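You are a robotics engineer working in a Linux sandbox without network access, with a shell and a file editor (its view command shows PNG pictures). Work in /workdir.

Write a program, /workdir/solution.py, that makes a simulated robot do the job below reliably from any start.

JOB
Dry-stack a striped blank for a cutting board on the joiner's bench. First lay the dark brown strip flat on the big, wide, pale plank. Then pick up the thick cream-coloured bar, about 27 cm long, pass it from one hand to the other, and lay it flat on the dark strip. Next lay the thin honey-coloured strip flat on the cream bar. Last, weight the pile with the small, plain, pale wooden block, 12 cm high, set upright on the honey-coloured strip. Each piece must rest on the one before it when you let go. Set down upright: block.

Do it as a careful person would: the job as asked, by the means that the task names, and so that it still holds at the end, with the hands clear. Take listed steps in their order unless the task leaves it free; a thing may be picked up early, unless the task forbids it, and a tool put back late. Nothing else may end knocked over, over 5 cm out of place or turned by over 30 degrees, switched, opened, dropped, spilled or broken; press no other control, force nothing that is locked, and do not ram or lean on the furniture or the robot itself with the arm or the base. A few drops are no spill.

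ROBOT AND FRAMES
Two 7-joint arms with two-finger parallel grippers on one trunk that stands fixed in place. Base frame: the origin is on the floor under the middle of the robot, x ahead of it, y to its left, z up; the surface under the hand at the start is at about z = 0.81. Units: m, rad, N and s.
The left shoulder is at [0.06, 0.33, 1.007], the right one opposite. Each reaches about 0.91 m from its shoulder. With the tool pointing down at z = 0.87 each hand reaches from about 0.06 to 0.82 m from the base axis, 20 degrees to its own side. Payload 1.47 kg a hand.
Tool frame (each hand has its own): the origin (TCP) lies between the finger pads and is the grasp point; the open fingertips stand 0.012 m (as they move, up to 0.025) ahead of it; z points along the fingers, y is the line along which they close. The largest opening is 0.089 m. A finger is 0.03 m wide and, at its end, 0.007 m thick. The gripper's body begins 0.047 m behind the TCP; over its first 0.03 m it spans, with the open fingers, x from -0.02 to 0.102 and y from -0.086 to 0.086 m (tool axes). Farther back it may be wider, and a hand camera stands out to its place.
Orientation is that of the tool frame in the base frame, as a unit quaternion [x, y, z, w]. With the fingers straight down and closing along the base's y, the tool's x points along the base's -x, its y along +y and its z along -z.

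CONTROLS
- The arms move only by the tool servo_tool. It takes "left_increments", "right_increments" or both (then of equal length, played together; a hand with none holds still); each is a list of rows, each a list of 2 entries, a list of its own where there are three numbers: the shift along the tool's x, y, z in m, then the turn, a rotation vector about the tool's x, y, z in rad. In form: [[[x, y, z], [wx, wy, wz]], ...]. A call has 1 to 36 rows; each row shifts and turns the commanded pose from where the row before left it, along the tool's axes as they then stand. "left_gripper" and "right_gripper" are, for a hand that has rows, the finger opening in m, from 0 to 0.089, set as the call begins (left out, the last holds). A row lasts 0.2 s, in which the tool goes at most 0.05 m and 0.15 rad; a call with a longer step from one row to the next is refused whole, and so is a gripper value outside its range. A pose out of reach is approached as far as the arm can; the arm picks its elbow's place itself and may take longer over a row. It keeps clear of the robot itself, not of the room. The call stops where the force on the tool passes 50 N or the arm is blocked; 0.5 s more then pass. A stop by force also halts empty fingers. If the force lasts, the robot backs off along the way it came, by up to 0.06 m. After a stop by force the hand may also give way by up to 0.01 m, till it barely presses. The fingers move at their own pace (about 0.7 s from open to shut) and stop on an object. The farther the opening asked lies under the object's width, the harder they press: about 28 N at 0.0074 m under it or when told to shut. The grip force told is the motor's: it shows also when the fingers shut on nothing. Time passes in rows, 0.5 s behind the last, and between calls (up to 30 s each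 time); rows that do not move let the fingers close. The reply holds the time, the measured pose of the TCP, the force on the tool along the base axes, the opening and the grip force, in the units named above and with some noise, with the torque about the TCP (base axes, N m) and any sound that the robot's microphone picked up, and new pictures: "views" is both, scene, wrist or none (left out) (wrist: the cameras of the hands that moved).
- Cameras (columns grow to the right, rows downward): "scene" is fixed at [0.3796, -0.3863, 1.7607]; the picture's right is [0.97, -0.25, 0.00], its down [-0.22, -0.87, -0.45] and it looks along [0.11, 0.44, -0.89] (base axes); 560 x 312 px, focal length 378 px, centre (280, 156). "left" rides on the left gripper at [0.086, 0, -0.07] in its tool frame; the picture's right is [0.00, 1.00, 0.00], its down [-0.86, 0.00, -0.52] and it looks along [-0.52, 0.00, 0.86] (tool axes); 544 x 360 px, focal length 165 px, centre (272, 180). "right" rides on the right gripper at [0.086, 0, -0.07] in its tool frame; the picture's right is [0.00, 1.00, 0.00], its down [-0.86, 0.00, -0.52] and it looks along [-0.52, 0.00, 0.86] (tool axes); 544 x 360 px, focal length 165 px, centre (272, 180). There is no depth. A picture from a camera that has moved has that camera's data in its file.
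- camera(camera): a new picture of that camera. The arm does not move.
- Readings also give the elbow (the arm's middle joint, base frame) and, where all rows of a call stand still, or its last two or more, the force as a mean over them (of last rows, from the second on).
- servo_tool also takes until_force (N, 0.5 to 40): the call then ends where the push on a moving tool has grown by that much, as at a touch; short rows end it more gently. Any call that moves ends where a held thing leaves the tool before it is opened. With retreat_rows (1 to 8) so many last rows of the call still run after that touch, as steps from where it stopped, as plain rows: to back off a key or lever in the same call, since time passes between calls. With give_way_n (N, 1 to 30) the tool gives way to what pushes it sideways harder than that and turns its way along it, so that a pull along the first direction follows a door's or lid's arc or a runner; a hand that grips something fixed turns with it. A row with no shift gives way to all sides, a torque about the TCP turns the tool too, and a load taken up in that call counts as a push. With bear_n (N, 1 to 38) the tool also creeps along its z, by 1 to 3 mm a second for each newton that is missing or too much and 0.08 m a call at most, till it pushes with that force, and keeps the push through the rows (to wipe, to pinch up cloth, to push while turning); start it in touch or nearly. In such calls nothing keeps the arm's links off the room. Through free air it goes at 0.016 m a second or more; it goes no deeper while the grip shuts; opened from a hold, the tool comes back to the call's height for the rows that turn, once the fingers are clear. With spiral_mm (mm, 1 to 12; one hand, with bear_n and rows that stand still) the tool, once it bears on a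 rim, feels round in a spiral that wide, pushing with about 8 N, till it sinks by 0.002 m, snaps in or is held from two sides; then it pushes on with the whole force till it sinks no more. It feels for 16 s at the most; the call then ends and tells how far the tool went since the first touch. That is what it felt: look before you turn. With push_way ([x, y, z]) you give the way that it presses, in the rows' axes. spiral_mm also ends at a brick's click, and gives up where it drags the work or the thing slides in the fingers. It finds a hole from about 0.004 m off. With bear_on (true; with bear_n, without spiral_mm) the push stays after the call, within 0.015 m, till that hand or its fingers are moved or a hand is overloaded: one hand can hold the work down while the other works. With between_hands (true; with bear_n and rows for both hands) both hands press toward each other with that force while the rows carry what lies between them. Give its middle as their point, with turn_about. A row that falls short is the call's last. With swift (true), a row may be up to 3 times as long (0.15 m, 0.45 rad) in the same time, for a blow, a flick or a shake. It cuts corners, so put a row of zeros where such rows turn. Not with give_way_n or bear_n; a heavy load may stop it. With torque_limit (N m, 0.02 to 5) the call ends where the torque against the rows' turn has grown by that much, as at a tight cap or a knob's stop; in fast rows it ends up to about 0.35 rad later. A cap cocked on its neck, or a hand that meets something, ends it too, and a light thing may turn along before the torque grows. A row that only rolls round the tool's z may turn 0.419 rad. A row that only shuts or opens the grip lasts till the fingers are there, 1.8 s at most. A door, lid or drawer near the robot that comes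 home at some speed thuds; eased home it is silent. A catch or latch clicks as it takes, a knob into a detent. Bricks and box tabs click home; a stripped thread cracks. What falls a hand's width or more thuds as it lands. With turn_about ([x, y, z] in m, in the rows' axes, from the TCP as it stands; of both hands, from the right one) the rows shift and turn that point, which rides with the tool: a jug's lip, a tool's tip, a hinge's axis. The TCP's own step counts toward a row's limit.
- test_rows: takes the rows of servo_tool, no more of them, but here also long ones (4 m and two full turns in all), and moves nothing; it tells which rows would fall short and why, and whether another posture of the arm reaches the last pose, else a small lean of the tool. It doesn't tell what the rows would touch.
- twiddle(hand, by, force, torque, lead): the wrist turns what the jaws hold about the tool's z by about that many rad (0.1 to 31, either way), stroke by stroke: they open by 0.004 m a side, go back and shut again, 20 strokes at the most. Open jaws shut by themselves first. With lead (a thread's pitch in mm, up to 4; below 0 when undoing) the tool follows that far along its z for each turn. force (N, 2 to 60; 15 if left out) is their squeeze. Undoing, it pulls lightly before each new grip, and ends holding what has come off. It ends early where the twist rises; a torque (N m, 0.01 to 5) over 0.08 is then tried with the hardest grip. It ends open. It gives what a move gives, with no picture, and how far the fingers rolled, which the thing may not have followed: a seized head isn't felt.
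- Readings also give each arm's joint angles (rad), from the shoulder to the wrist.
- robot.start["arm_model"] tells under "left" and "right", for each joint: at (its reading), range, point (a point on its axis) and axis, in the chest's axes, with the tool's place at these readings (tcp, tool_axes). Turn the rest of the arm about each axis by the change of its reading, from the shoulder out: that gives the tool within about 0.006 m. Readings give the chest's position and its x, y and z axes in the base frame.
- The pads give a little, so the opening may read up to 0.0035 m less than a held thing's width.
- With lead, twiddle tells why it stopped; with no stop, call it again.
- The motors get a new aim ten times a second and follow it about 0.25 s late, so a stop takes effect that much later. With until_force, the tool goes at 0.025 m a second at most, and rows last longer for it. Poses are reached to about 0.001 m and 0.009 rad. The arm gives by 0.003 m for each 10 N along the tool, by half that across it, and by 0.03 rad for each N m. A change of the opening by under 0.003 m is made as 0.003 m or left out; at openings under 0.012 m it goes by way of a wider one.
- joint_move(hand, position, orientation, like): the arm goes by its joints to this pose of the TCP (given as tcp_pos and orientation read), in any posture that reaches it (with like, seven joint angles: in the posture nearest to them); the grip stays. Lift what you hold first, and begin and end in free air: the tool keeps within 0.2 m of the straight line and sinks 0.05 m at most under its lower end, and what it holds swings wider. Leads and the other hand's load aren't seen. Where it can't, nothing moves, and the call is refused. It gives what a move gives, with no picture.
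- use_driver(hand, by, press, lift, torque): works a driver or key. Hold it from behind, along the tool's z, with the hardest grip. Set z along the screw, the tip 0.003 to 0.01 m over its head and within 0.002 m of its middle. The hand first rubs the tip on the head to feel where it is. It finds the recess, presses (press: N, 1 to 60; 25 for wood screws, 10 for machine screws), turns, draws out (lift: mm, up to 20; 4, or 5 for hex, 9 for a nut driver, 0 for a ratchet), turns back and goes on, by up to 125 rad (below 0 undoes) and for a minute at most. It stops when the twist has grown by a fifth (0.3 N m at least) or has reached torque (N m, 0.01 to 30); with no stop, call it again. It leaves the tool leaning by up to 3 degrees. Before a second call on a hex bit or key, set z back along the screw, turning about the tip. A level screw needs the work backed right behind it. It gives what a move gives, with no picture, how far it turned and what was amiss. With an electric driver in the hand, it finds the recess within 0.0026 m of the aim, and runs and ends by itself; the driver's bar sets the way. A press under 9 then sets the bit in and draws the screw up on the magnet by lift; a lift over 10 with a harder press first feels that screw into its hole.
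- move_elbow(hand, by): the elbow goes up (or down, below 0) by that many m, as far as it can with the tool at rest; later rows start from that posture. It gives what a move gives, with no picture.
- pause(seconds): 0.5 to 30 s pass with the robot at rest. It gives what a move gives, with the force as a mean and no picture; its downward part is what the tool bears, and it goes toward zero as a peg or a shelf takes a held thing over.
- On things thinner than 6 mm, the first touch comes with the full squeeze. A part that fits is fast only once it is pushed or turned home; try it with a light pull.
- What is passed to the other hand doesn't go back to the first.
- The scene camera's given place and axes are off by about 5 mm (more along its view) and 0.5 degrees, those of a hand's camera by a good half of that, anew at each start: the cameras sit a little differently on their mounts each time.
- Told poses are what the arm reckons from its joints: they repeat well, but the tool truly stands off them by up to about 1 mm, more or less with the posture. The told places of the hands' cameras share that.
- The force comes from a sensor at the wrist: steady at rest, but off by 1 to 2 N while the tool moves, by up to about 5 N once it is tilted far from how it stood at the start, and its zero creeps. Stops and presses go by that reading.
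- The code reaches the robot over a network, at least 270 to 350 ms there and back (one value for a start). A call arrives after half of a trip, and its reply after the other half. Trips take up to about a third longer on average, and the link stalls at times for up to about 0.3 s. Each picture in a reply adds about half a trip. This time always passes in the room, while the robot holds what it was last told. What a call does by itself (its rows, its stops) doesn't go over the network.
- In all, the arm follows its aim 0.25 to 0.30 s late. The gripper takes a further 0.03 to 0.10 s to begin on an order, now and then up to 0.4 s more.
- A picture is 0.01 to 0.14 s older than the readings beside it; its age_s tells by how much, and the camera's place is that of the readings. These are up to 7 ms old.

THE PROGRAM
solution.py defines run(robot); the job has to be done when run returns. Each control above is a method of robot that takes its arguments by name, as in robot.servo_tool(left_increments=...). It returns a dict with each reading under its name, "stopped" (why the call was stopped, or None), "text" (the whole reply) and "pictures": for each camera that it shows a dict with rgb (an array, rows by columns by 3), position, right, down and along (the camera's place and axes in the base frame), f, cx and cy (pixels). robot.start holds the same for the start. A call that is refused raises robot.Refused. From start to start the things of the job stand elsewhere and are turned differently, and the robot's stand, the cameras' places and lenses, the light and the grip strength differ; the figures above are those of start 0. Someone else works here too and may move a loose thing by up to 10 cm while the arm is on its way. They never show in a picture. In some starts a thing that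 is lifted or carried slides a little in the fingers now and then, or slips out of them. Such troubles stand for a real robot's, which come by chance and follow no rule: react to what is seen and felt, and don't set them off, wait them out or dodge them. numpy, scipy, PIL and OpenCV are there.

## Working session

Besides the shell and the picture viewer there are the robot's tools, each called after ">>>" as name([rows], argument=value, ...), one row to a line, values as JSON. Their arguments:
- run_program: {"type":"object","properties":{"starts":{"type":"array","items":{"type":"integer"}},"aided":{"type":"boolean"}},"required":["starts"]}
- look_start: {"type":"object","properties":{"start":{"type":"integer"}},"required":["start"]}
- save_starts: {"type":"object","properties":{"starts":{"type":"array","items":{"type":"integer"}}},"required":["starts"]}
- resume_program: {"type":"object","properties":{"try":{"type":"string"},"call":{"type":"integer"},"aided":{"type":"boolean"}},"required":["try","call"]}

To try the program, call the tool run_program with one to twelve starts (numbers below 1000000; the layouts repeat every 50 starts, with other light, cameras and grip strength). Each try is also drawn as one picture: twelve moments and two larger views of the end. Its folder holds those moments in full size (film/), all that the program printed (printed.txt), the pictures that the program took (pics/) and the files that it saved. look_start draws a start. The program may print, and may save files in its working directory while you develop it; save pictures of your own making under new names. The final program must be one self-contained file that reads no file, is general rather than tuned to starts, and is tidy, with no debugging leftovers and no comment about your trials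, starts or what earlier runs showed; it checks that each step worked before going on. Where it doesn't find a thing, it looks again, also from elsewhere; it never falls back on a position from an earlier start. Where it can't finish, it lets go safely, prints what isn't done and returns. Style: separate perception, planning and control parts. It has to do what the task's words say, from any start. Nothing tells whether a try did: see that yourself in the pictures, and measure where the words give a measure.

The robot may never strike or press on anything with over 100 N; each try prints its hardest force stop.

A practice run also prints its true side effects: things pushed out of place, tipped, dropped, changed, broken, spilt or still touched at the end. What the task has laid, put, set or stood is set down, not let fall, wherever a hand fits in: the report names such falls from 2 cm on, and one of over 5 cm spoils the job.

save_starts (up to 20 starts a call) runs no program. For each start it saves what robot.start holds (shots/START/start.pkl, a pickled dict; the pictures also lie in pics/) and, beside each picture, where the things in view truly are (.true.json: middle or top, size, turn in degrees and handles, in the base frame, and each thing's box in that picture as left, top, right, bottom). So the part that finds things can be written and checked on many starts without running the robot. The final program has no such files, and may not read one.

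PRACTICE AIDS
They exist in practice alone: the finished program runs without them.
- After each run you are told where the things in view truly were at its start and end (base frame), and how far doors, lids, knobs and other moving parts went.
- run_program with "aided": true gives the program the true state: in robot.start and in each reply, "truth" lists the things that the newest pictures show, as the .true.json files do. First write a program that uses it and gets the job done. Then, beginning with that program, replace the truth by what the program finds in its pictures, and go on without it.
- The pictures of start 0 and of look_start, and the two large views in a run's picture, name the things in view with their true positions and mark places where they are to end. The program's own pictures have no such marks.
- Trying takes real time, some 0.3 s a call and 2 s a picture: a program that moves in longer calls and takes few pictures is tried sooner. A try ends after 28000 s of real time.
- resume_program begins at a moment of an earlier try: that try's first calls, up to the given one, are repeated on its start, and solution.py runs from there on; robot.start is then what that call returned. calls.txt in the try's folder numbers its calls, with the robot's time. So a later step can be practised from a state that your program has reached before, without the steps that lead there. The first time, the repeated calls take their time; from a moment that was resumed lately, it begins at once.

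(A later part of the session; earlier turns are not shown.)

```bash
cd /workdir && cat src/30_planning.py src/40_control.py
```

```text
# ======================================================================================
# Planning. Many ways to make a move are rehearsed on a model of the arm; the cheapest is taken.
# A cost near 1 means "close to something"; beyond HOPELESS a move is not made.
# ======================================================================================

HOPELESS = 25.0
FREE_TRAVEL = 0.7           # about what a journey costs with nothing in its way
LIFT = 0.026
CAMERA_GAZE = unit(np.array([-0.52, 0.0, 0.86]))
SLACKS = (0.008, 0.013, 0.021, 0.034)       # by how much the fingers may be wider open than a piece is wide
HOVER = 0.018               # a piece waits this far over its place for a last look
AWKWARD = 10.0              # a piece that costs more to take is first brought into the open
OPEN_SETBACK = 0.18         # the open part of the bench lies about this far behind its front edge
DRAG_OPENING, DRAG_HOVER = 0.02, 0.04

SCOUTING = [(0.47, 0.07)]                                               # first routes draw back to an x, and rise
SEARCHING = list(product((np.inf, 0.52, 0.44), (0.0, 0.03, 0.07, 0.13)))
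WAYPOINT_SPREAD = np.array([0.04, 0.04, 0.02, 0.15, 0.08, 0.08, 0.08])  # position, share of the turn made, extra tilt


class Room:
    """What one arm has to keep clear of."""

    def __init__(self, front, clutter, boxes, robot_spheres):
        self.clutter, self.boxes, self.robot_spheres = clutter, list(boxes), np.float32(robot_spheres)
        self.front, self.rack, self.wall = front, front + RACK_SETBACK, front + BENCH_DEPTH

    def without(self, piece):
        room = copy(self)
        room.boxes = [box for box in self.boxes if box.piece is not piece]
        return room

    def robot_distance(self, points):
        centres, radii = self.robot_spheres[:, :3], self.robot_spheres[:, 3]
        powers = (centres ** 2).sum(axis=1) - (radii + 0.04) ** 2 - np.float32(2 * points.reshape(-1, 3)) @ centres.T
        nearest = powers.argmin(axis=1).reshape(points.shape[:-1])
        return np.linalg.norm(points - centres[nearest], axis=-1) - radii[nearest]

    def crowding(self, spheres, margin):
        """Cost of each set of spheres. A sphere wants room by its size, and `margin` at the least.

        Spheres without size are a load, whose middle wants to stay well over the bench.
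        """
        points, radii = spheres[..., :3], spheres[..., 3]
        x, z = points[..., 0], points[..., 2]
        solid = z - BENCH_Z
        for box in self.boxes:
            low = z - radii < box.top + 0.03
            solid[low] = np.minimum(solid[low], box.distance(points[low]))
        rack = np.hypot(np.maximum(self.rack - x, 0.0), np.maximum(RACK_Z - z, 0.0))
        clutter = np.minimum(self.clutter.distance(points), self.wall - x)
        *tight, near = ((1 - (distance - radii) / wanted).max(axis=-1, initial=0.0) for distance, wanted in (
            (solid, np.clip(0.6 * radii, margin, 0.03)), (rack, 0.015), (self.robot_distance(points), 0.02),
            (clutter, 0.03)))
        brink = ((self.front + 0.11 - x) * (radii == 0)).sum(axis=-1) / np.maximum((radii == 0).sum(axis=-1), 1)
        return (sum(2 * share ** 2 + 30 * np.maximum(share - 1, 0.0) for share in tight) + 1.5 * near ** 4
                + 15 * np.clip(brink, 0.0, 0.15))


def straight_paths(starts, goals, steps=4):
    shares = np.linspace(0.0, 1.0, steps + 1)
    turns = turn_vector(transposed(starts[:, :3, :3]) @ goals[:, :3, :3])
    return pose_of(starts[:, None, :3, 3] + shares[:, None] * (goals - starts)[:, None, :3, 3],
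                   starts[:, None, :3, :3] @ turn(shares[:, None] * turns[:, None]))


def plain_routes(starts, goals, limit, rise):
    """Six waypoints each: rise, draw back, cross over while turning, reach out, come down."""
    routes = np.zeros((len(goals), 6, 7))
    routes[:, :3, :3], routes[:, 3:, :3], routes[:, 3:, 3] = starts[:, None, :3, 3], goals[:, None, :3, 3], 1.0
    routes[:, 1:5, 2] = np.maximum(routes[:, 1:5, 2], routes[..., 2].min(axis=1, keepdims=True) + rise)
    routes[:, 2:4, 0] = np.minimum(routes[:, 2:4, 0], limit)
    return routes


def varied(routes, count, rng):
    """Variants of each route, with a run of its inner waypoints moved at random."""
    shape = (len(routes), count, 1)
    first, last = np.sort(rng.integers(1, 5, (2, *shape)), axis=0)
    moved = (np.arange(6) >= first) & (np.arange(6) <= last)
    moves = rng.normal(size=(*shape, 7)) * (rng.random((*shape, 7)) < 0.4) * 3.0 ** rng.uniform(-1, 1, (*shape, 1))
    return routes[:, None] + moved[..., None] * moves * WAYPOINT_SPREAD


def route_paths(starts, goals, axes, long_way, routes, spacing):
    """Evenly spaced poses along routes. The tool turns about one of its own axes while that axis swings over."""
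    starts, goals = starts[:, :3, :3], goals[:, :3, :3]
    swing = swing_between((starts @ axes[..., None])[..., 0], (goals @ axes[..., None])[..., 0])
    twist = np.sum(turn_vector(transposed(starts) @ turn(-swing) @ goals) * axes, axis=-1)
    twist = (twist - long_way * 2 * np.pi * np.sign(twist))[:, None] * axes
    legs = np.diff(routes, axis=1)
    turning = np.linalg.norm(np.hstack([swing, twist]), axis=1, keepdims=True) * np.abs(legs[..., 3])
    efforts = np.linalg.norm(legs[..., :3], axis=2) + 0.12 * (turning + np.linalg.norm(legs[..., 4:], axis=2)) + 1e-9
    marks = np.cumsum(efforts, axis=1)
    reached = np.linspace(0.0, marks[:, -1], int(np.median(marks[:, -1]) / spacing) + 4, axis=1)
    points = routes[:, :1] + np.clip(1 + (reached[..., None] - marks[:, None]) / efforts[:, None], 0.0, 1.0) @ legs
    share = points[..., 3:4]
    return pose_of(points[..., :3], turn(points[..., 4:]) @ turn(share * swing[:, None]) @ starts[:, None]
                   @ turn(share * twist[:, None]))


class Rehearsal:
    """Many imagined copies of one arm, each making its own moves and summing their cost."""

    def __init__(self, arm, joints, poses, costs):
        self.arm, self.joints, self.poses, self.costs = arm, np.array(joints), np.array(poses), np.array(costs, float)

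    def take(self, index):
        return Rehearsal(self.arm, self.joints[index], self.poses[index], self.costs[index])

    def along(self, paths, room, bulk, margin, bounds=HOPELESS):
        """Follow the paths; `bulk` has for each copy the spheres of hand and load in the tool frame.

        A copy gives up when its cost passes its bound, and pays for the steps that it leaves out.
        """
        worst = np.zeros(len(paths))
        for step in range(1, paths.shape[1]):
            live = self.costs + worst < bounds
            self.costs[~live] += 1.0
            if not live.any():
                continue
            poses = paths[live, step]
            joints, miss = self.arm.follow(self.joints[live], poses)
            crowding = 0.0 if room is None else room.crowding(
                np.hstack([placed_spheres(poses, bulk[live]), self.arm.spheres(joints)]), margin)
            way = (np.linalg.norm(poses[:, :3, 3] - paths[live, step - 1, :3, 3], axis=1)
                   + 0.06 * np.abs(joints - self.joints[live]).sum(axis=1))
            self.costs[live] += way * (0.5 + 3 * crowding)
            worst[live] = np.maximum(worst[live], 0.5 * crowding + self.arm.strain(joints, miss))
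            self.joints[live] = joints
        self.costs, self.poses = self.costs + worst, paths[:, -1]

    def straight(self, goals, room, bulk, margin=0.003):
        self.along(straight_paths(self.poses, goals), room, bulk, margin)

    def travel(self, goals, room, bulk, patience, axes=UP, ways=(0, 1)):
        """Go to the goals, turning the short or the long way round, and give the paths.

        The routes are bettered till `patience` rounds in a row bring little. With no patience the way is
        only scouted: it tests the arm's joints, but not the room.
        """
        before, rng = self.take(slice(None)), np.random.default_rng(0)
        active, axes = np.arange(len(goals)), np.broadcast_to(axes, (len(goals), 3))
        routes = np.stack([plain_routes(self.poses, goals, *kind) for kind in (SEARCHING if patience else SCOUTING)], 1)
        ways = np.broadcast_to(ways, (len(goals), np.shape(ways)[-1]))
        routes, ways = np.repeat(routes, ways.shape[1], axis=1), np.tile(ways, routes.shape[1])
        self.costs, self.poses = np.full(len(goals), np.inf), goals
        paths, best_routes, best_ways = [None] * len(goals), routes[:, 0].copy(), ways[:, 0].copy()
        record, idle_rounds = np.inf, 0
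        while True:
            index = np.repeat(active, routes.shape[1])
            trials, routes, ways = before.take(index), routes.reshape(-1, 6, 7), ways.ravel()
            tried = route_paths(trials.poses, goals[index], axes[index], ways, routes, 0.025 if patience else 0.06)
            trials.along(tried, room if patience else None, bulk[index], 0.02, np.minimum(self.costs[index], HOPELESS))
            winners = trials.costs.reshape(len(active), -1).argmin(axis=1) + np.searchsorted(index, active)
            for k, best in zip(active, winners):
                if trials.costs[best] <= self.costs[k]:
                    self.costs[k], self.joints[k] = trials.costs[best], trials.joints[best]
                    paths[k], best_routes[k], best_ways[k] = tried[best], routes[best], ways[best]
            active = np.flatnonzero(before.costs + FREE_TRAVEL < min(self.costs.min(), HOPELESS))
            idle_rounds += 1
            if self.costs.min() < 0.9 * record:
                record, idle_rounds = self.costs.min(), 0
            if not len(active) or idle_rounds >= patience:
                return paths
            variants = 96 // len(active) + 1
            routes, ways = varied(best_routes[active], variants, rng), np.repeat(best_ways[active], variants)


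@dataclass(frozen=True, eq=False)
class Grasp:
    """A way to take a piece."""
    pose: np.ndarray            # of the tool, in the piece's frame
    width: float
    opening: float              # of the fingers as they come
    stand_off: float            # the hand comes and goes by a point this far back along its fingers
    cost: float


@dataclass(frozen=True, eq=False)
class Spot:
    """Where a piece is to end, and a pose beside and over that from which its support shows."""
    target: np.ndarray
    beside: np.ndarray
    cost: float


def grasp_options(box):
    """Grasps across each narrow level side, anywhere along the piece, at any lean, with the camera either way."""
    for vertical, closing in product(np.flatnonzero(np.abs(box.axes[2]) > 0.5), (0, 1)):
        width, height = 2 * box.half[closing], box.half[vertical]
        if closing == vertical or width > WIDE_OPEN - 0.015:
            continue
        up, across = np.eye(3)[vertical] * np.sign(box.axes[2, vertical]), np.eye(3)[closing]
        along = np.cross(across, up)
        length, tall = np.abs(along) @ box.half, height > 0.04
        slope = abs(box.axes[2, closing] / box.axes[2, vertical])       # of a piece that leans sideways
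        offsets = [offset for offset in (0.0, 0.02, 0.035, 0.05, 0.065, 0.085, 0.1) if offset < length - 0.018]
        leans = np.radians([0, 15, 30, 42, 54, 66, 78] if tall else [0, 12, 24, 34, 44, 52])
        for offset, lean, facing, stand_off, slack in product(
                {*offsets, *-np.array(offsets)}, {*leans, *-leans}, (1, -1), (0.12, 0.06), SLACKS):
            fingers = np.sin(lean) * along - np.cos(lean) * up
            lowest = 0.0025 - height + fingertip_depth(width) * np.cos(lean) + 0.015 * abs(np.sin(lean))
            position = offset * along + max(lowest + slope * (slack / 2 + 0.007), height - 0.033) * up
            if tall:
                position -= fingers * max(0.0, np.abs(fingers) @ box.half + fingers @ position - 0.032)
            rotation = np.column_stack([np.cross(facing * across, fingers), facing * across, fingers])
            opening = min(width + slack, WIDE_OPEN)
            gaze = np.arccos(-up @ rotation @ CAMERA_GAZE)
            cost = (offset / 0.06) ** 2 + 0.35 * lean ** 2 + 0.006 / (opening - width) + 2 * max(gaze - 0.85, 0.0) ** 2
            yield Grasp(pose_of(position, rotation), width, opening, stand_off, cost + 0.05 / stand_off - 0.4)


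def spots_on(support, box, shift=0.0):
    """The ways to set a piece on the middle of a support, or `shift` along it. Only the block may stand across."""
    axes = support.level_axes
    centre = (support.centre + shift * axes[:, 0]) * (1, 1, 0) + (support.top + box.half[2]) * UP
    spots = []
    for quarters, side in product(range(0, 4, 1 if box.piece is BLOCK else 2), (1, -1)):
        target = pose_of(centre, yaw_turn(quarters * np.pi / 2) @ axes)
        spots.append(Spot(target, shifted(target, side * 0.08 * axes[:, 1] + 0.03 * UP), 0.6 * (quarters % 2)))
    return spots


def spots_in_the_open(box, room):
    """Ways to lay a toppled piece on the clearest part of the bench's front, with its top towards the robot."""
    places = np.array([(room.front + OPEN_SETBACK, y, BENCH_Z + box.half[box.vertical])
                       for y in np.arange(-0.3, 0.3, 0.02)])
    clearance = np.min([thing.distance(places) for thing in (room.clutter, *room.boxes)], axis=0)
    place = places[np.argmax(np.minimum(clearance, 0.13) - 0.1 * np.abs(places[:, 1]))]
    turns = np.radians([120, 160, 200, 240]) - np.arctan2(box.axes[1, 2], box.axes[0, 2])
    return [Spot(target, shifted(target, 0.03 * UP), 0.0) for target in pose_of(place, yaw_turn(turns) @ box.level_axes)]


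def intrusion(grasp, spot, hand):
    """Cost of a hand that offers a piece at this spot reaching into the other hand's half of it."""
    spheres = placed_spheres(grasp.pose, hand_spheres(grasp.opening))
    towards_other = -SIDE[hand] * np.sign(spot.target[1, 0])
    return 300 * max(0.0, (towards_other * spheres[:, 0] + spheres[:, 3]).max() + 0.012)


def rehearse_put(rehearsal, room, piece, grasps, spots, offer, patience):
    """Carry the pieces beside their spots and, unless they are to be offered, set them down. Gives the paths."""
    poses = np.array([grasp.pose for grasp in grasps])
    rim = np.pad(Box(piece, np.eye(4)).edge_points(0.035)[0], ((0, 0), (0, 1)))
    loaded = np.hstack([[hand_spheres(grasp.width) for grasp in grasps], placed_spheres(inverse(poses), rim)])
    empty = np.array([hand_spheres(grasp.opening) for grasp in grasps])
    paths = rehearsal.travel(np.array([spot.beside for spot in spots]) @ poses, room, loaded, patience, poses[:, 2, :3])
    if not offer:
        targets = np.array([spot.target for spot in spots]) @ poses
        rehearsal.straight(shifted(targets, HOVER * UP), room, loaded, margin=0.008)
        rehearsal.straight(targets, room, empty)
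    rehearsal.straight(backed(rehearsal.poses, [[grasp.stand_off] for grasp in grasps]), room, empty)
    return paths


@dataclass(frozen=True, eq=False)
class Plan:
    """A rehearsed move: its cost, its first path, and the grasp that it was rehearsed with."""
    cost: float
    path: np.ndarray = None
    grasp: Grasp = None


def plan_travel(start, room, goals):
    """The way of an empty hand to one of the goals; the earlier ones are preferred."""
    rehearsal = start.take([0] * len(goals))
    rehearsal.costs += np.arange(len(goals))
    paths = rehearsal.travel(np.array(goals), room, np.array([hand_spheres(WIDE_OPEN)] * len(goals)), patience=8)
    return Plan(rehearsal.costs.min(), paths[rehearsal.costs.argmin()])


def plan_put(start, hand, room, piece, grasp, spots, offer=False):
    def rehearse(chosen, patience):
        rehearsal = start.take([0] * len(chosen))
        rehearsal.costs += [spots[k].cost + offer * intrusion(grasp, spots[k], hand) for k in chosen]
        paths = rehearse_put(rehearsal, room, piece, [grasp] * len(chosen), [spots[k] for k in chosen], offer, patience)
        return rehearsal.costs, paths

    costs, paths = rehearse(np.argsort(rehearse(range(len(spots)), 0)[0])[:4], 12)
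    return Plan(costs.min(), paths[costs.argmin()], grasp)


def plan_pick(start, hand, room, later_room, box, spots, tried, offer=False, lift=LIFT, to_beat=HOPELESS):
    """The best grasp for taking a piece to one of the spots, and the path to where the hand looks at it.

    Grasps are sifted thrice: by the hand's room alone, by scouting with the arm, and by a full rehearsal.
    Those like the tool poses in `tried` count as worse.
    """
    def at_a_glance(poses, room):
        wrists = np.linalg.norm(backed(poses, 0.247)[:, :3, 3] - start.arm.shoulder, axis=1)
        return room.crowding(placed_spheres(poses, bulk), 0.003) + 100 * ((wrists > 0.715) | (wrists < 0.15))

    def rehearse(chosen, patience):
        which, where, long_way = np.unravel_index(chosen, guesses.shape)
        rehearsal = start.take([0] * len(chosen))
        rehearsal.costs += costs[which, where]
        paths = rehearsal.travel(stand_offs[which], room, bulk[which], patience, ways=long_way[:, None])
        rehearsal.straight(holds[which], room, bulk[which])
        rehearsal.straight(shifted(rehearsal.poses, lift * UP), later_room, bulk[which])
        rehearse_put(rehearsal, later_room, box.piece, [grasps[k] for k in which], [spots[k] for k in where],
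                     offer, patience)
        return [Plan(*parts) for parts in zip(rehearsal.costs, paths, [grasps[k] for k in which])]

    grasps = list(grasp_options(box))
    poses = np.array([grasp.pose for grasp in grasps])
    bulk = np.array([hand_spheres(grasp.opening) for grasp in grasps])
    holds = box.pose @ poses
    stand_offs = backed(holds, [[grasp.stand_off] for grasp in grasps])
    costs = np.array([[grasp.cost + spot.cost + (offer and intrusion(grasp, spot, hand)) for spot in spots]
                      for grasp in grasps])
    for pose in tried:
        costs += 2 * np.exp(-np.linalg.norm((holds - pose) * (4, 4, 4, 30), axis=(1, 2)))[:, None]
    guesses = costs + (at_a_glance(holds, room) + at_a_glance(stand_offs, room))[:, None] + np.column_stack(
        [at_a_glance((spot.beside if offer else spot.target) @ poses, later_room) for spot in spots])
    by_opening = guesses.reshape(-1, len(SLACKS), len(spots))
    by_opening[by_opening > by_opening.min(axis=1, keepdims=True)] = np.inf
    guesses = np.dstack([guesses, guesses])                 # turning the short way round, and the long way

    scouted = np.full(guesses.size, np.inf)
    for batch in np.array_split(np.argsort(guesses, axis=None, kind="stable"), guesses.size // 200 + 1):
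        if guesses.flat[batch[0]] > min(to_beat, scouted.min() + 1.0):
            break
        scouted[batch] = [plan.cost for plan in rehearse(batch, 0)]
    best = Plan(to_beat)
    for batch in np.argsort(scouted)[:24].reshape(-1, 4):
        if scouted[batch[0]] > best.cost - 0.6:
            break
        best = min([best, *rehearse(batch, 8)], key=lambda plan: plan.cost)
    return best


def roomier_shift(box, room):
    """The slide, clear all the way and rather towards the robot, after which a flat piece is easiest to take."""
    grasps = sorted(grasp_options(box), key=lambda grasp: grasp.cost)[:60]
    hands = placed_spheres(box.pose @ [grasp.pose for grasp in grasps],
                           np.array([hand_spheres(grasp.opening) for grasp in grasps]))
    rim = transform(box.pose, box.edge_points(0.01)[0])
    rim = rim[rim[:, 2] > box.centre[2]]

    def cost(shift):
        swept = rim + np.linspace(0.3, 1.0, 5)[:, None, None] * shift
        clearance = min(thing.distance(swept).min() for thing in (room.clutter, *room.boxes))
        return (room.crowding(hands + (*shift, 0.0), 0.003).min() + 400 * max(0.012 - clearance, 0.0)
                + 8 * np.linalg.norm((box.centre + shift)[:2] - (room.front + OPEN_SETBACK, -0.1)))

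    headings = yaw_turn(np.radians(np.arange(0, 360, 15)))[:, :, 0]
    return min((heading * length for heading, length in product(headings, (0.03, 0.06, 0.1))), key=cost)


def plan_drag(start, room, box, shift):
    """The path to where the fingertips hover over a flat piece, to press on its middle and draw it by `shift`."""
    def rehearse(presses, patience):
        rehearsal, bulk = start.take([0] * len(presses)), np.array([hand_spheres(DRAG_OPENING)] * len(presses))
        paths = rehearsal.travel(shifted(presses, DRAG_HOVER * UP), room, bulk, patience)
        for step in (0.0, shift, shift + DRAG_HOVER * UP):
            rehearsal.straight(shifted(presses, step), room.without(box.piece), bulk)
        return rehearsal.costs, paths

    axes = np.array([tool_rotation(*angles) for angles in product(range(-90, 91, 30), (15, 35, 55), (0, 180))])
    lowest_corner = fingertip_depth(DRAG_OPENING) * axes[..., 2] - 0.015 * np.sign(axes[:, 2, :1]) * axes[..., 0]
    presses = pose_of(box.centre + box.half[box.vertical] * UP - lowest_corner, axes)
    costs, paths = rehearse(presses[np.argsort(rehearse(presses, 0)[0])[:6]], 8)
    return Plan(costs.min(), paths[costs.argmin()])


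# ======================================================================================
# Control. Paths become rows for the servo; touches, grips and pictures are single calls.
# ======================================================================================

FREE_PACE, CARRY_PACE, CLOSE_PACE = 0.035, 0.025, 0.012     # metres a row; a row may turn four times that in radians
TOUCH_FORCE, RUB_FORCE = 5.0, 10.0
STILL = [[0.0, 0.0, 0.0], [0.0, 0.0, 0.0]]


def eased(path, pace):
    """Cut a path into calls, each a stack of poses, one for a row, that starts and ends slowly."""
    shifts = np.diff(path[:, :3, 3], axis=0)
    turns = turn_vector(transposed(path[:-1, :3, :3]) @ path[1:, :3, :3])
    efforts = np.maximum(np.linalg.norm(shifts, axis=1), np.linalg.norm(turns, axis=1) / 4) / pace + 1e-9
    marks = np.append(0.0, np.cumsum(efforts))
    calls = int(np.ceil(marks[-1] / 34))
    rows = int(np.ceil(marks[-1] / calls)) + 2
    speeds = np.minimum(3, np.minimum(np.arange(1, rows + 1), np.arange(rows, 0, -1)))
    for call in range(calls):
        reached = (call + np.cumsum(speeds) / speeds.sum()) * marks[-1] / calls
        k = np.minimum(np.searchsorted(marks, reached) - 1, len(efforts) - 1)
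        shares = ((reached - marks[k]) / efforts[k])[:, None]
        yield pose_of(path[k, :3, 3] + shares * shifts[k], path[k, :3, :3] @ turn(shares * turns[k]))


class Body:
    """The robot: its latest readings, and the moves that the job is made of."""

    def __init__(self, robot):
        self.robot, self.readings = robot, robot.start
        self.arms = {hand: Arm(hand, robot.start) for hand in HANDS}

    def pose(self, hand):
        return pose_of(self.readings[f"{hand}_tcp_pos"],
                       Rotation.from_quat(self.readings[f"{hand}_orientation"]).as_matrix())

    def joints(self, hand):
        return np.array(self.readings[f"{hand}_joint angles"])

    def opening(self, hand):
        return float(np.clip(self.readings[f"{hand}_opening"], 0.0, WIDE_OPEN))

    def upward_force(self, hand):
        return self.readings[f"{hand}_contact_force"][2]

    def spheres(self, hand):
        return np.concatenate([self.arms[hand].spheres(self.joints(hand)),
                               placed_spheres(self.pose(hand), hand_spheres(self.opening(hand)))])

    def picture(self, hand):
        return self.robot.camera(camera=hand)["pictures"][hand]

    def follow(self, hand, path, pace, **options):
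        """Move along a path; any stop or shortfall is trouble."""
        for poses in eased(path, pace):
            stopped = self._servo(hand, poses, **options)
            if stopped:
                raise Trouble(f"the {hand} hand was stopped: {stopped}")
            if np.linalg.norm(self.pose(hand)[:3, 3] - poses[-1, :3, 3]) > 0.006:
                raise Trouble(f"the {hand} hand fell short of its goal")

    def go(self, hand, goal, pace, **options):
        self.follow(hand, np.array([self.pose(hand), goal]), pace, **options)

    def unwind(self, hand, goal):
        """Go by the joints to a pose in free air, in a posture like that of the start, if the robot can."""
        with suppress(self.robot.Refused):
            self.readings = self.robot.joint_move(
                hand=hand, position=goal[:3, 3].tolist(), like=list(self.robot.start[f"{hand}_joint angles"]),
                orientation=Rotation.from_matrix(goal[:3, :3]).as_quat().tolist())

    def feel_towards(self, hand, goal, pace):
        """Move straight towards a goal till something is touched. Tells whether something was."""
        return any(self._servo(hand, poses, until_force=TOUCH_FORCE)
                   for poses in eased(np.array([self.pose(hand), goal]), pace))

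    def rub(self, hand, shift, lift):
        """From a touch, move level by `shift` while bearing down, then rise by `lift`."""
        pose = self.pose(hand)
        bearing = {"bear_n": RUB_FORCE, "push_way": (-pose[2, :3]).tolist()}
        self._servo(hand, np.array([pose] * 3), **bearing)
        for step, options in ((shift, bearing), (lift * UP, {})):
            with suppress(Trouble):     # under load the hand lags behind its aim
                self.go(hand, shifted(self.pose(hand), step), CLOSE_PACE / 2, **options)

    def set_fingers(self, hand, opening):
        self._call(**{f"{hand}_increments": [STILL], f"{hand}_gripper": float(np.clip(opening, 0.0, WIDE_OPEN))})

    def holds(self, hand, width):
        return -0.005 < self.opening(hand) - width < 0.003

    def _servo(self, hand, poses, **options):
        before = np.concatenate([self.pose(hand)[None], poses[:-1]])
        steps = inverse(before) @ poses
        rows = np.stack([steps[:, :3, 3], turn_vector(steps[:, :3, :3])], axis=1)
        return self._call(**{f"{hand}_increments": rows.tolist()}, **options)

    def _call(self, **arguments):
        try:
            self.readings = self.robot.servo_tool(**arguments)
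        except self.robot.Refused as refusal:
            raise Trouble(f"a move was refused: {refusal}") from refusal
        return self.readings["stopped"]
```

```bash
cd /workdir && cat src/50_job.py
```

```text
# ======================================================================================
# The job. Each step starts and ends with both hands parked and is checked in fresh pictures.
# ======================================================================================

MAX_SETBACKS = 15
MAX_FUMBLES = 3             # after so many grasps tried, a piece is brought elsewhere first
SQUEEZE = 0.015             # the fingers are asked to shut this far under a piece's width
LAST_LOOK = 0.055           # the hand looks once more from this far before its grasp
LOST_WEIGHT = 0.8           # the hand bears so many newtons less when something else takes up its piece
TALLEST_CLUTTER = 0.14      # assumed everywhere until the bench has been surveyed

# Poses of the left hand as position, then heading, lean and spin; the right hand's are their mirror images.
SURVEY = [((0.40, 0.27, 1.10), (0, 0, 15)), ((0.47, 0.26, 1.09), (0, 0, 15)), ((0.45, 0.19, 1.07), (0, 0, 15)),
          ((0.50, 0.20, 1.04), (-15, 45, 180)), ((0.55, 0.19, 1.01), (-15, 45, 180)),
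          ((0.54, 0.12, 1.01), (-15, 45, 180))]
SURVEY_SHIFTS = np.array([(0.0, 0.0, 0.0), (-0.03, 0.10, 0.0), (-0.03, -0.10, 0.0)])    # on to the next after a miss
LOOKOUTS = [((-0.03, 0.27, 0.24), (0, 0, 0)), ((0.05, 0.22, 0.22), (0, 0, 0))]          # from the pile's foot
PARK = {"left": ((0.36, 0.56, 1.10), (0, 0, 60)), "right": ((0.36, 0.38, 1.10), (0, 0, 50))}


def station(hand, position, angles):
    side = SIDE[hand]
    return pose_of(np.multiply(position, (1, side, 1)), tool_rotation(*np.multiply(angles, (side, 1, side))))


def flush_with(box, support):
    return abs(box.bottom - support.top) < 0.004


def rests_on(box, support):
    """Whether a piece stands as it should, well within the top of its support."""
    off = np.abs((box.centre - support.centre) @ support.axes)[:2]
    overhang = np.abs((box.corners - support.centre) @ support.axes[:, 1]).max() - support.half[1]
    leeway = (0.2, 0.05) if support.piece is PLANK else (0.05, 0.012)
    return box.tilt < 0.05 and flush_with(box, support) and (off < leeway).all() and overhang < 0.03


class Job:
    def __init__(self, robot):
        self.body = Body(robot)
        self.cameras = {hand: Camera() for hand in HANDS}
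        self.front = NEAREST_BENCH_FRONT
        self.clutter = Clutter(BENCH_Z + TALLEST_CLUTTER)
        self.boxes = {}                 # where each piece that is not in a hand is believed to be
        self.held = {}                  # for a hand that holds a piece, that piece and the grasp
        self.laid = [PLANK]
        self.tried = []                 # tool poses of the grasps tried for the piece whose turn it is
        self.misses = 0                 # how often a survey has failed to show a piece for sure
        self.receiver = None            # the hand to which the bar has been passed

    # ---- looking

    def look(self, *hands):
        return [View(self.cameras[hand], self.body.picture(hand), self.body.pose(hand), self.body.opening(hand),
                     self.body.spheres(OTHER[hand])) for hand in hands]

    def in_hand(self, hand):
        piece, grasp = self.held[hand]
        return Box(piece, self.body.pose(hand) @ inverse(grasp.pose))

    def others(self, piece):
        boxes = [*self.boxes.values(), *(self.in_hand(hand) for hand in self.held)]
        return [box for box in boxes if box.piece is not piece]

    def tour(self, hand, stations, shift):
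        """Take a picture from each station that the empty hand gets to with ease, and park."""
        views = []
        for position, angles in stations:
            plan = plan_travel(self.rehearsal(hand), self.room(hand), [station(hand, position + shift, angles)])
            if plan.cost < 8.0:
                self.body.follow(hand, plan.path, FREE_PACE, **{f"{hand}_gripper": WIDE_OPEN})
                views += self.look(hand)
        self.park(hand)
        return views

    def take_stock(self):
        """Survey the bench, and learn anew where everything is and how much of the pile stands."""
        def require(piece, evidence):
            self.misses += not evidence.sure
            wary = not self.boxes and self.misses <= len(SURVEY_SHIFTS)     # a first find has nothing else to back it
            if not (evidence.sure if wary else evidence.convincing):
                raise Trouble(f"the {piece.name} was not found")

        shift = SURVEY_SHIFTS[self.misses % len(SURVEY_SHIFTS)]
        views = [view for hand in HANDS for view in self.tour(hand, SURVEY, shift)]
        if not self.boxes:
            found = find_pieces(views, list(self.cameras.values()))
            for piece, evidence in zip(PILE, weigh_all(found, views)):
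                require(piece, evidence)
            self.front, self.clutter = bench_front(views, found), Clutter.seen_in(views, found)
            self.boxes = {box.piece: box for box in found}
            return
        self.follow_plank(views)
        for piece, below in zip(PILE[::-1], PILE[-2::-1]):
            require(piece, self.sight(piece, views, find_again))
            if piece in self.laid and not rests_on(self.boxes[piece], self.boxes[below]):
                self.laid.pop()
            if below in self.laid and flush_with(self.boxes[piece], self.boxes[below]):
                break                   # the rest is hidden under this piece

    def sight(self, piece, views, find=relocate):
        """Update a resting piece if the pictures show it, and give their evidence."""
        box, evidence = find(self.boxes[piece], views, self.others(piece))
        if evidence.convincing:
            self.boxes[piece] = box
        return evidence

    def follow_plank(self, views):
        """Update the plank; if it has been pushed, the pile has gone with it."""
        before = self.boxes[PLANK]
        if self.sight(PLANK, views).convincing and gap_between(before, self.boxes[PLANK]) > 0.015:
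            push = self.boxes[PLANK].pose @ inverse(before.pose)
            self.boxes.update({piece: Box(piece, push @ self.boxes[piece].pose) for piece in self.laid[1:]})

    def check_pile(self, hand, views, place):
        """Make sure of the top of the pile; where the carrying hand's view is poor, the other hand comes to look."""
        top, helper = self.laid[-1], OTHER[hand]
        box, evidence = nudge(self.boxes[top], views, self.others(top))
        if evidence.sure:
            self.boxes[top] = box
            return
        views = views + self.tour(helper, LOOKOUTS, np.array([place[0], SIDE[helper] * place[1], BENCH_Z]))
        self.follow_plank(views)
        evidence = self.sight(top, views)
        if evidence.seen > 0.3 and not evidence.convincing:
            raise Trouble("the pile is not as it was")

    def check_grip(self, hand, views):
        """Make sure that the hand still has its piece, and learn how that lies in the fingers."""
        piece, grasp = self.held[hand]
        if not self.body.holds(hand, grasp.width):
            raise Trouble(f"the {piece.name} left the {hand} hand")
        tool = self.body.pose(hand)
        box, evidence = gripped(self.in_hand(hand), tool, views, self.others(piece))
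        if evidence.convincing:
            self.held[hand] = piece, replace(grasp, pose=inverse(box.pose) @ tool)

    # ---- planning

    def rehearsal(self, hand):
        return Rehearsal(self.body.arms[hand], [self.body.joints(hand)], [self.body.pose(hand)], [0.0])

    def room(self, hand, other_arm=True):
        columns = [sphere for arm in self.body.arms.values() for sphere in arm.column]
        boxes = [*self.boxes.values(), *(self.in_hand(holder) for holder in self.held if holder != hand)]
        return Room(self.front, self.clutter, boxes, [*columns, *(self.body.spheres(OTHER[hand]) if other_arm else [])])

    def spots(self, box):
        support = self.boxes[self.laid[-1]]
        shift = 0.0
        if support.piece is PLANK:
            shift = -np.sign(support.axes[1, 0]) * np.clip(support.centre[1] - 0.18, 0.0, 0.12)
        return spots_on(support, box, shift)

    def choose_grasp(self, box, hands, spots, offer, to_beat):
        """The hand that takes a resting piece best, and its plan; no hand if none does it for less than `to_beat`."""
        chosen, best = None, Plan(to_beat)
        for hand in sorted(hands, key=lambda name: -SIDE[name] * box.centre[1]):
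            room = self.room(hand)
            plan = plan_pick(self.rehearsal(hand), hand, room, room.without(box.piece), box, spots, self.tried, offer,
                             to_beat=best.cost)
            if plan.grasp:
                chosen, best = hand, plan
        return chosen, best

    # ---- moving

    def park(self, hand):
        """Draw the hand out to its side, turned as is easiest, and there bring the arm into its home posture."""
        home, axes = station(hand, *PARK[hand]), self.body.pose(hand)[:3, :3]
        hanging = turn(swing_between(axes[:, 2], -UP)) @ axes
        goals = [home, pose_of(home[:3, 3], hanging), pose_of(home[:3, 3], axes)]
        plan = plan_travel(self.rehearsal(hand), self.room(hand), goals)
        if plan.cost >= HOPELESS:
            raise Trouble(f"the {hand} hand has no clear way out")
        self.body.follow(hand, plan.path, FREE_PACE, **{f"{hand}_gripper": WIDE_OPEN})
        self.body.unwind(hand, home)

    def close_in(self, hand, grasp, box, track):
        """Come down the fingers' way onto a grasp, with a last look on the way, and shut the fingers."""
        stand_off = self.body.pose(hand)
        self.body.set_fingers(hand, grasp.opening)
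        try:
            self.body.go(hand, backed(box.pose @ grasp.pose, LAST_LOOK), CLOSE_PACE)
            box = track(self.look(hand))
            self.body.go(hand, backed(box.pose @ grasp.pose, LAST_LOOK - 0.005), CLOSE_PACE)
            if self.body.feel_towards(hand, box.pose @ grasp.pose, 0.004):
                raise Trouble(f"the {hand} hand touched something on its way to the {box.piece.name}")
            self.body.set_fingers(hand, grasp.width - SQUEEZE)
            if not self.body.holds(hand, grasp.width):
                self.body.set_fingers(hand, grasp.opening)
                raise Trouble(f"the {hand} hand missed the {box.piece.name}")
        except Trouble:
            self.body.go(hand, stand_off, CLOSE_PACE)
            raise
        self.held[hand] = box.piece, replace(grasp, pose=inverse(box.pose) @ self.body.pose(hand))

    def release(self, hand):
        _, grasp = self.held.pop(hand)
        self.body.set_fingers(hand, grasp.opening)
        with suppress(Trouble):         # the way on is planned from wherever the hand gets to
            self.body.go(hand, backed(self.body.pose(hand), grasp.stand_off), CLOSE_PACE)

    def approach(self, hand, plan, piece, **options):
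        """Follow a plan's path to a resting piece, and make sure that it still lies there."""
        self.body.follow(hand, plan.path, FREE_PACE, **options)
        box, evidence = relocate(self.boxes[piece], self.look(hand), self.others(piece))
        if not evidence.convincing or gap_between(box, self.boxes[piece]) > 0.015:
            raise Trouble(f"the {piece.name} is not where it was")
        self.boxes[piece] = box

    def take(self, hand, plan, piece):
        """Carry out a planned grasp on a resting piece, and lift it."""
        def track(views):
            box, evidence = nudge(self.boxes[piece], views, self.others(piece))
            if not evidence.convincing:
                raise Trouble(f"the {piece.name} is no longer under the hand")
            return box

        self.tried.append(self.boxes[piece].pose @ plan.grasp.pose)
        self.approach(hand, plan, piece)
        self.close_in(hand, plan.grasp, self.boxes[piece], track)
        del self.boxes[piece]
        self.body.go(hand, shifted(self.body.pose(hand), LIFT * UP), CLOSE_PACE / 2)
        self.check_grip(hand, self.look(hand))

    def carry(self, hand, spots, offer=False):
        """Bring the held piece beside one of the spots."""
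        plan = plan_put(self.rehearsal(hand), hand, self.room(hand), *self.held[hand], spots, offer)
        if plan.cost >= HOPELESS:
            raise Trouble(f"there is no clear way to carry the {self.held[hand][0].name}")
        self.body.follow(hand, plan.path, CARRY_PACE)

    def turn_round(self, box):
        """Lay a toppled piece in the open, turned so that a hand can stand it up. Tells whether that was done."""
        if box.vertical == 2:
            return False
        spots = spots_in_the_open(box, self.room(HANDS[0]).without(box.piece))
        hand, plan = self.choose_grasp(box, HANDS, spots, False, AWKWARD)
        if hand is None:
            return False
        self.take(hand, plan, box.piece)
        self.carry(hand, spots)
        self.let_go()
        return True

    def draw_out(self, box):
        """Press the fingertips on a low piece and draw it into the open. Tells whether that was done."""
        if box.top > BENCH_Z + 0.08 or box.bottom > self.boxes[PLANK].top + 0.004:
            return False
        shift = roomier_shift(box, self.room(HANDS[0], other_arm=False).without(box.piece))
        hand, plan = min(((hand, plan_drag(self.rehearsal(hand), self.room(hand), box, shift)) for hand in HANDS),
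                         key=lambda pair: pair[1].cost)
        if plan.cost > AWKWARD:
            return False
        self.approach(hand, plan, box.piece, **{f"{hand}_gripper": DRAG_OPENING})
        if not self.body.feel_towards(hand, shifted(self.body.pose(hand), -(DRAG_HOVER + 0.008) * UP), 0.002):
            raise Trouble(f"the fingertips missed the {box.piece.name}")
        self.body.rub(hand, shift, DRAG_HOVER)
        self.boxes[box.piece] = box.at(shifted(box.pose, shift))
        self.park(hand)
        return True

    def pick(self, piece, hands, offer=False):
        """Take a piece with the hand that does it best, and give that hand. An awkward piece is moved first."""
        def choose(to_beat):
            return self.choose_grasp(self.boxes[piece], hands, self.spots(self.boxes[piece]), offer, to_beat)

        hand, plan = choose(AWKWARD)
        if hand is None or len(self.tried) >= MAX_FUMBLES:
            if self.turn_round(self.boxes[piece]) or self.draw_out(self.boxes[piece]):
                self.tried.clear()
                self.take_stock()
                hand = None
        if hand is None:
            hand, plan = choose(HOPELESS)
        if hand is None:
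            raise Trouble(f"there is no clear way to take the {piece.name}")
        self.take(hand, plan, piece)
        return hand

    def pass_over(self, giver):
        """Let the other hand take the piece in the air, then take the first hand away."""
        taker, (piece, _) = OTHER[giver], self.held[giver]

        def track(views):
            self.check_grip(giver, views + self.look(giver))
            return self.in_hand(giver)

        box = track(self.look(taker))
        for _ in range(3):
            planned = box
            plan = plan_pick(self.rehearsal(taker), taker, self.room(taker), self.room(taker, False).without(piece),
                             planned, self.spots(planned), self.tried, lift=0.0)
            if not plan.grasp:
                raise Trouble(f"the {taker} hand has no clear way to the {piece.name}")
            self.tried.append(planned.pose @ plan.grasp.pose)
            self.body.follow(taker, plan.path, FREE_PACE)
            box = track(self.look(taker))
            if gap_between(box, planned) < 0.015:
                self.close_in(taker, plan.grasp, box, track)
                self.receiver = taker
                self.release(giver)
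                self.park(giver)
                return taker
        raise Trouble(f"the {piece.name} does not keep still")

    def put(self, hand):
        """Set the held piece down on the pile, by sight and then by touch."""
        piece, _ = self.held[hand]

        def place():
            now = self.in_hand(hand)
            return max(self.spots(now), key=lambda spot: np.trace(spot.target[:3, :3].T @ now.axes)).target

        def aim(height):
            return shifted(place() @ self.held[hand][1].pose, height * UP)

        self.carry(hand, self.spots(self.in_hand(hand)))
        expected = place()[:3, 3]
        views = self.look(*HANDS)
        self.check_grip(hand, views)
        self.check_pile(hand, views, expected)
        if np.linalg.norm(place()[:3, 3] - expected) > 0.02:
            self.carry(hand, self.spots(self.in_hand(hand)))
        unsupported = self.body.upward_force(hand)
        self.body.go(hand, aim(HOVER), CLOSE_PACE)
        if self.body.upward_force(hand) > unsupported + LOST_WEIGHT:
            raise Trouble(f"the {piece.name} has sunk in the fingers")
        self.check_grip(hand, self.look(hand))
        self.body.go(hand, aim(HOVER), CLOSE_PACE / 2)
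        if not self.body.feel_towards(hand, aim(-0.012), 0.0012):
            raise Trouble(f"the {piece.name} met no support")
        self.boxes[piece] = settled(self.in_hand(hand), self.others(piece))
        self.release(hand)

    def lay(self, piece):
        if piece is BAR and self.receiver is None:
            giver = self.pick(piece, HANDS, offer=True)
            self.carry(giver, self.spots(self.in_hand(giver)), offer=True)
            hand = self.pass_over(giver)
        else:
            hand = self.pick(piece, [self.receiver] if piece is BAR else HANDS)
        self.put(hand)
        self.laid.append(piece)
        views = self.look(hand)
        self.park(hand)
        views += self.look(*HANDS)
        self.follow_plank(views)
        if not (self.sight(piece, views).sure and rests_on(self.boxes[piece], self.boxes[self.laid[-2]])):
            raise Trouble(f"the {piece.name} is not seen to rest as it should")
        self.tried.clear()

    def let_go(self):
        """Whatever went wrong: set down what is still held, and park."""
        for hand, (piece, grasp) in list(self.held.items()):
            still_held = self.body.holds(hand, grasp.width)
            if still_held:
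                depth = self.in_hand(hand).bottom - BENCH_Z + 0.005
                self.body.feel_towards(hand, shifted(self.body.pose(hand), -depth * UP), 0.003)
            self.boxes[piece] = settled(self.in_hand(hand), self.others(piece))
            if still_held:
                self.release(hand)
            self.held.pop(hand, None)
        for hand in HANDS:
            self.park(hand)

    def run(self):
        for _ in range(MAX_SETBACKS):
            try:
                self.take_stock()
                while len(self.laid) < len(PILE):
                    self.lay(PILE[len(self.laid)])
                    print(f"The {self.laid[-1].name} is laid.")
                return
            except Trouble as trouble:
                print(f"Setback: {trouble}.")
            try:
                self.let_go()
            except Trouble as trouble:
                print(f"Setback while letting go: {trouble}.")
        print("Not done:", ", ".join(piece.name for piece in PILE[len(self.laid):]) or "the last check")


def run(robot):
    Job(robot).run()
```

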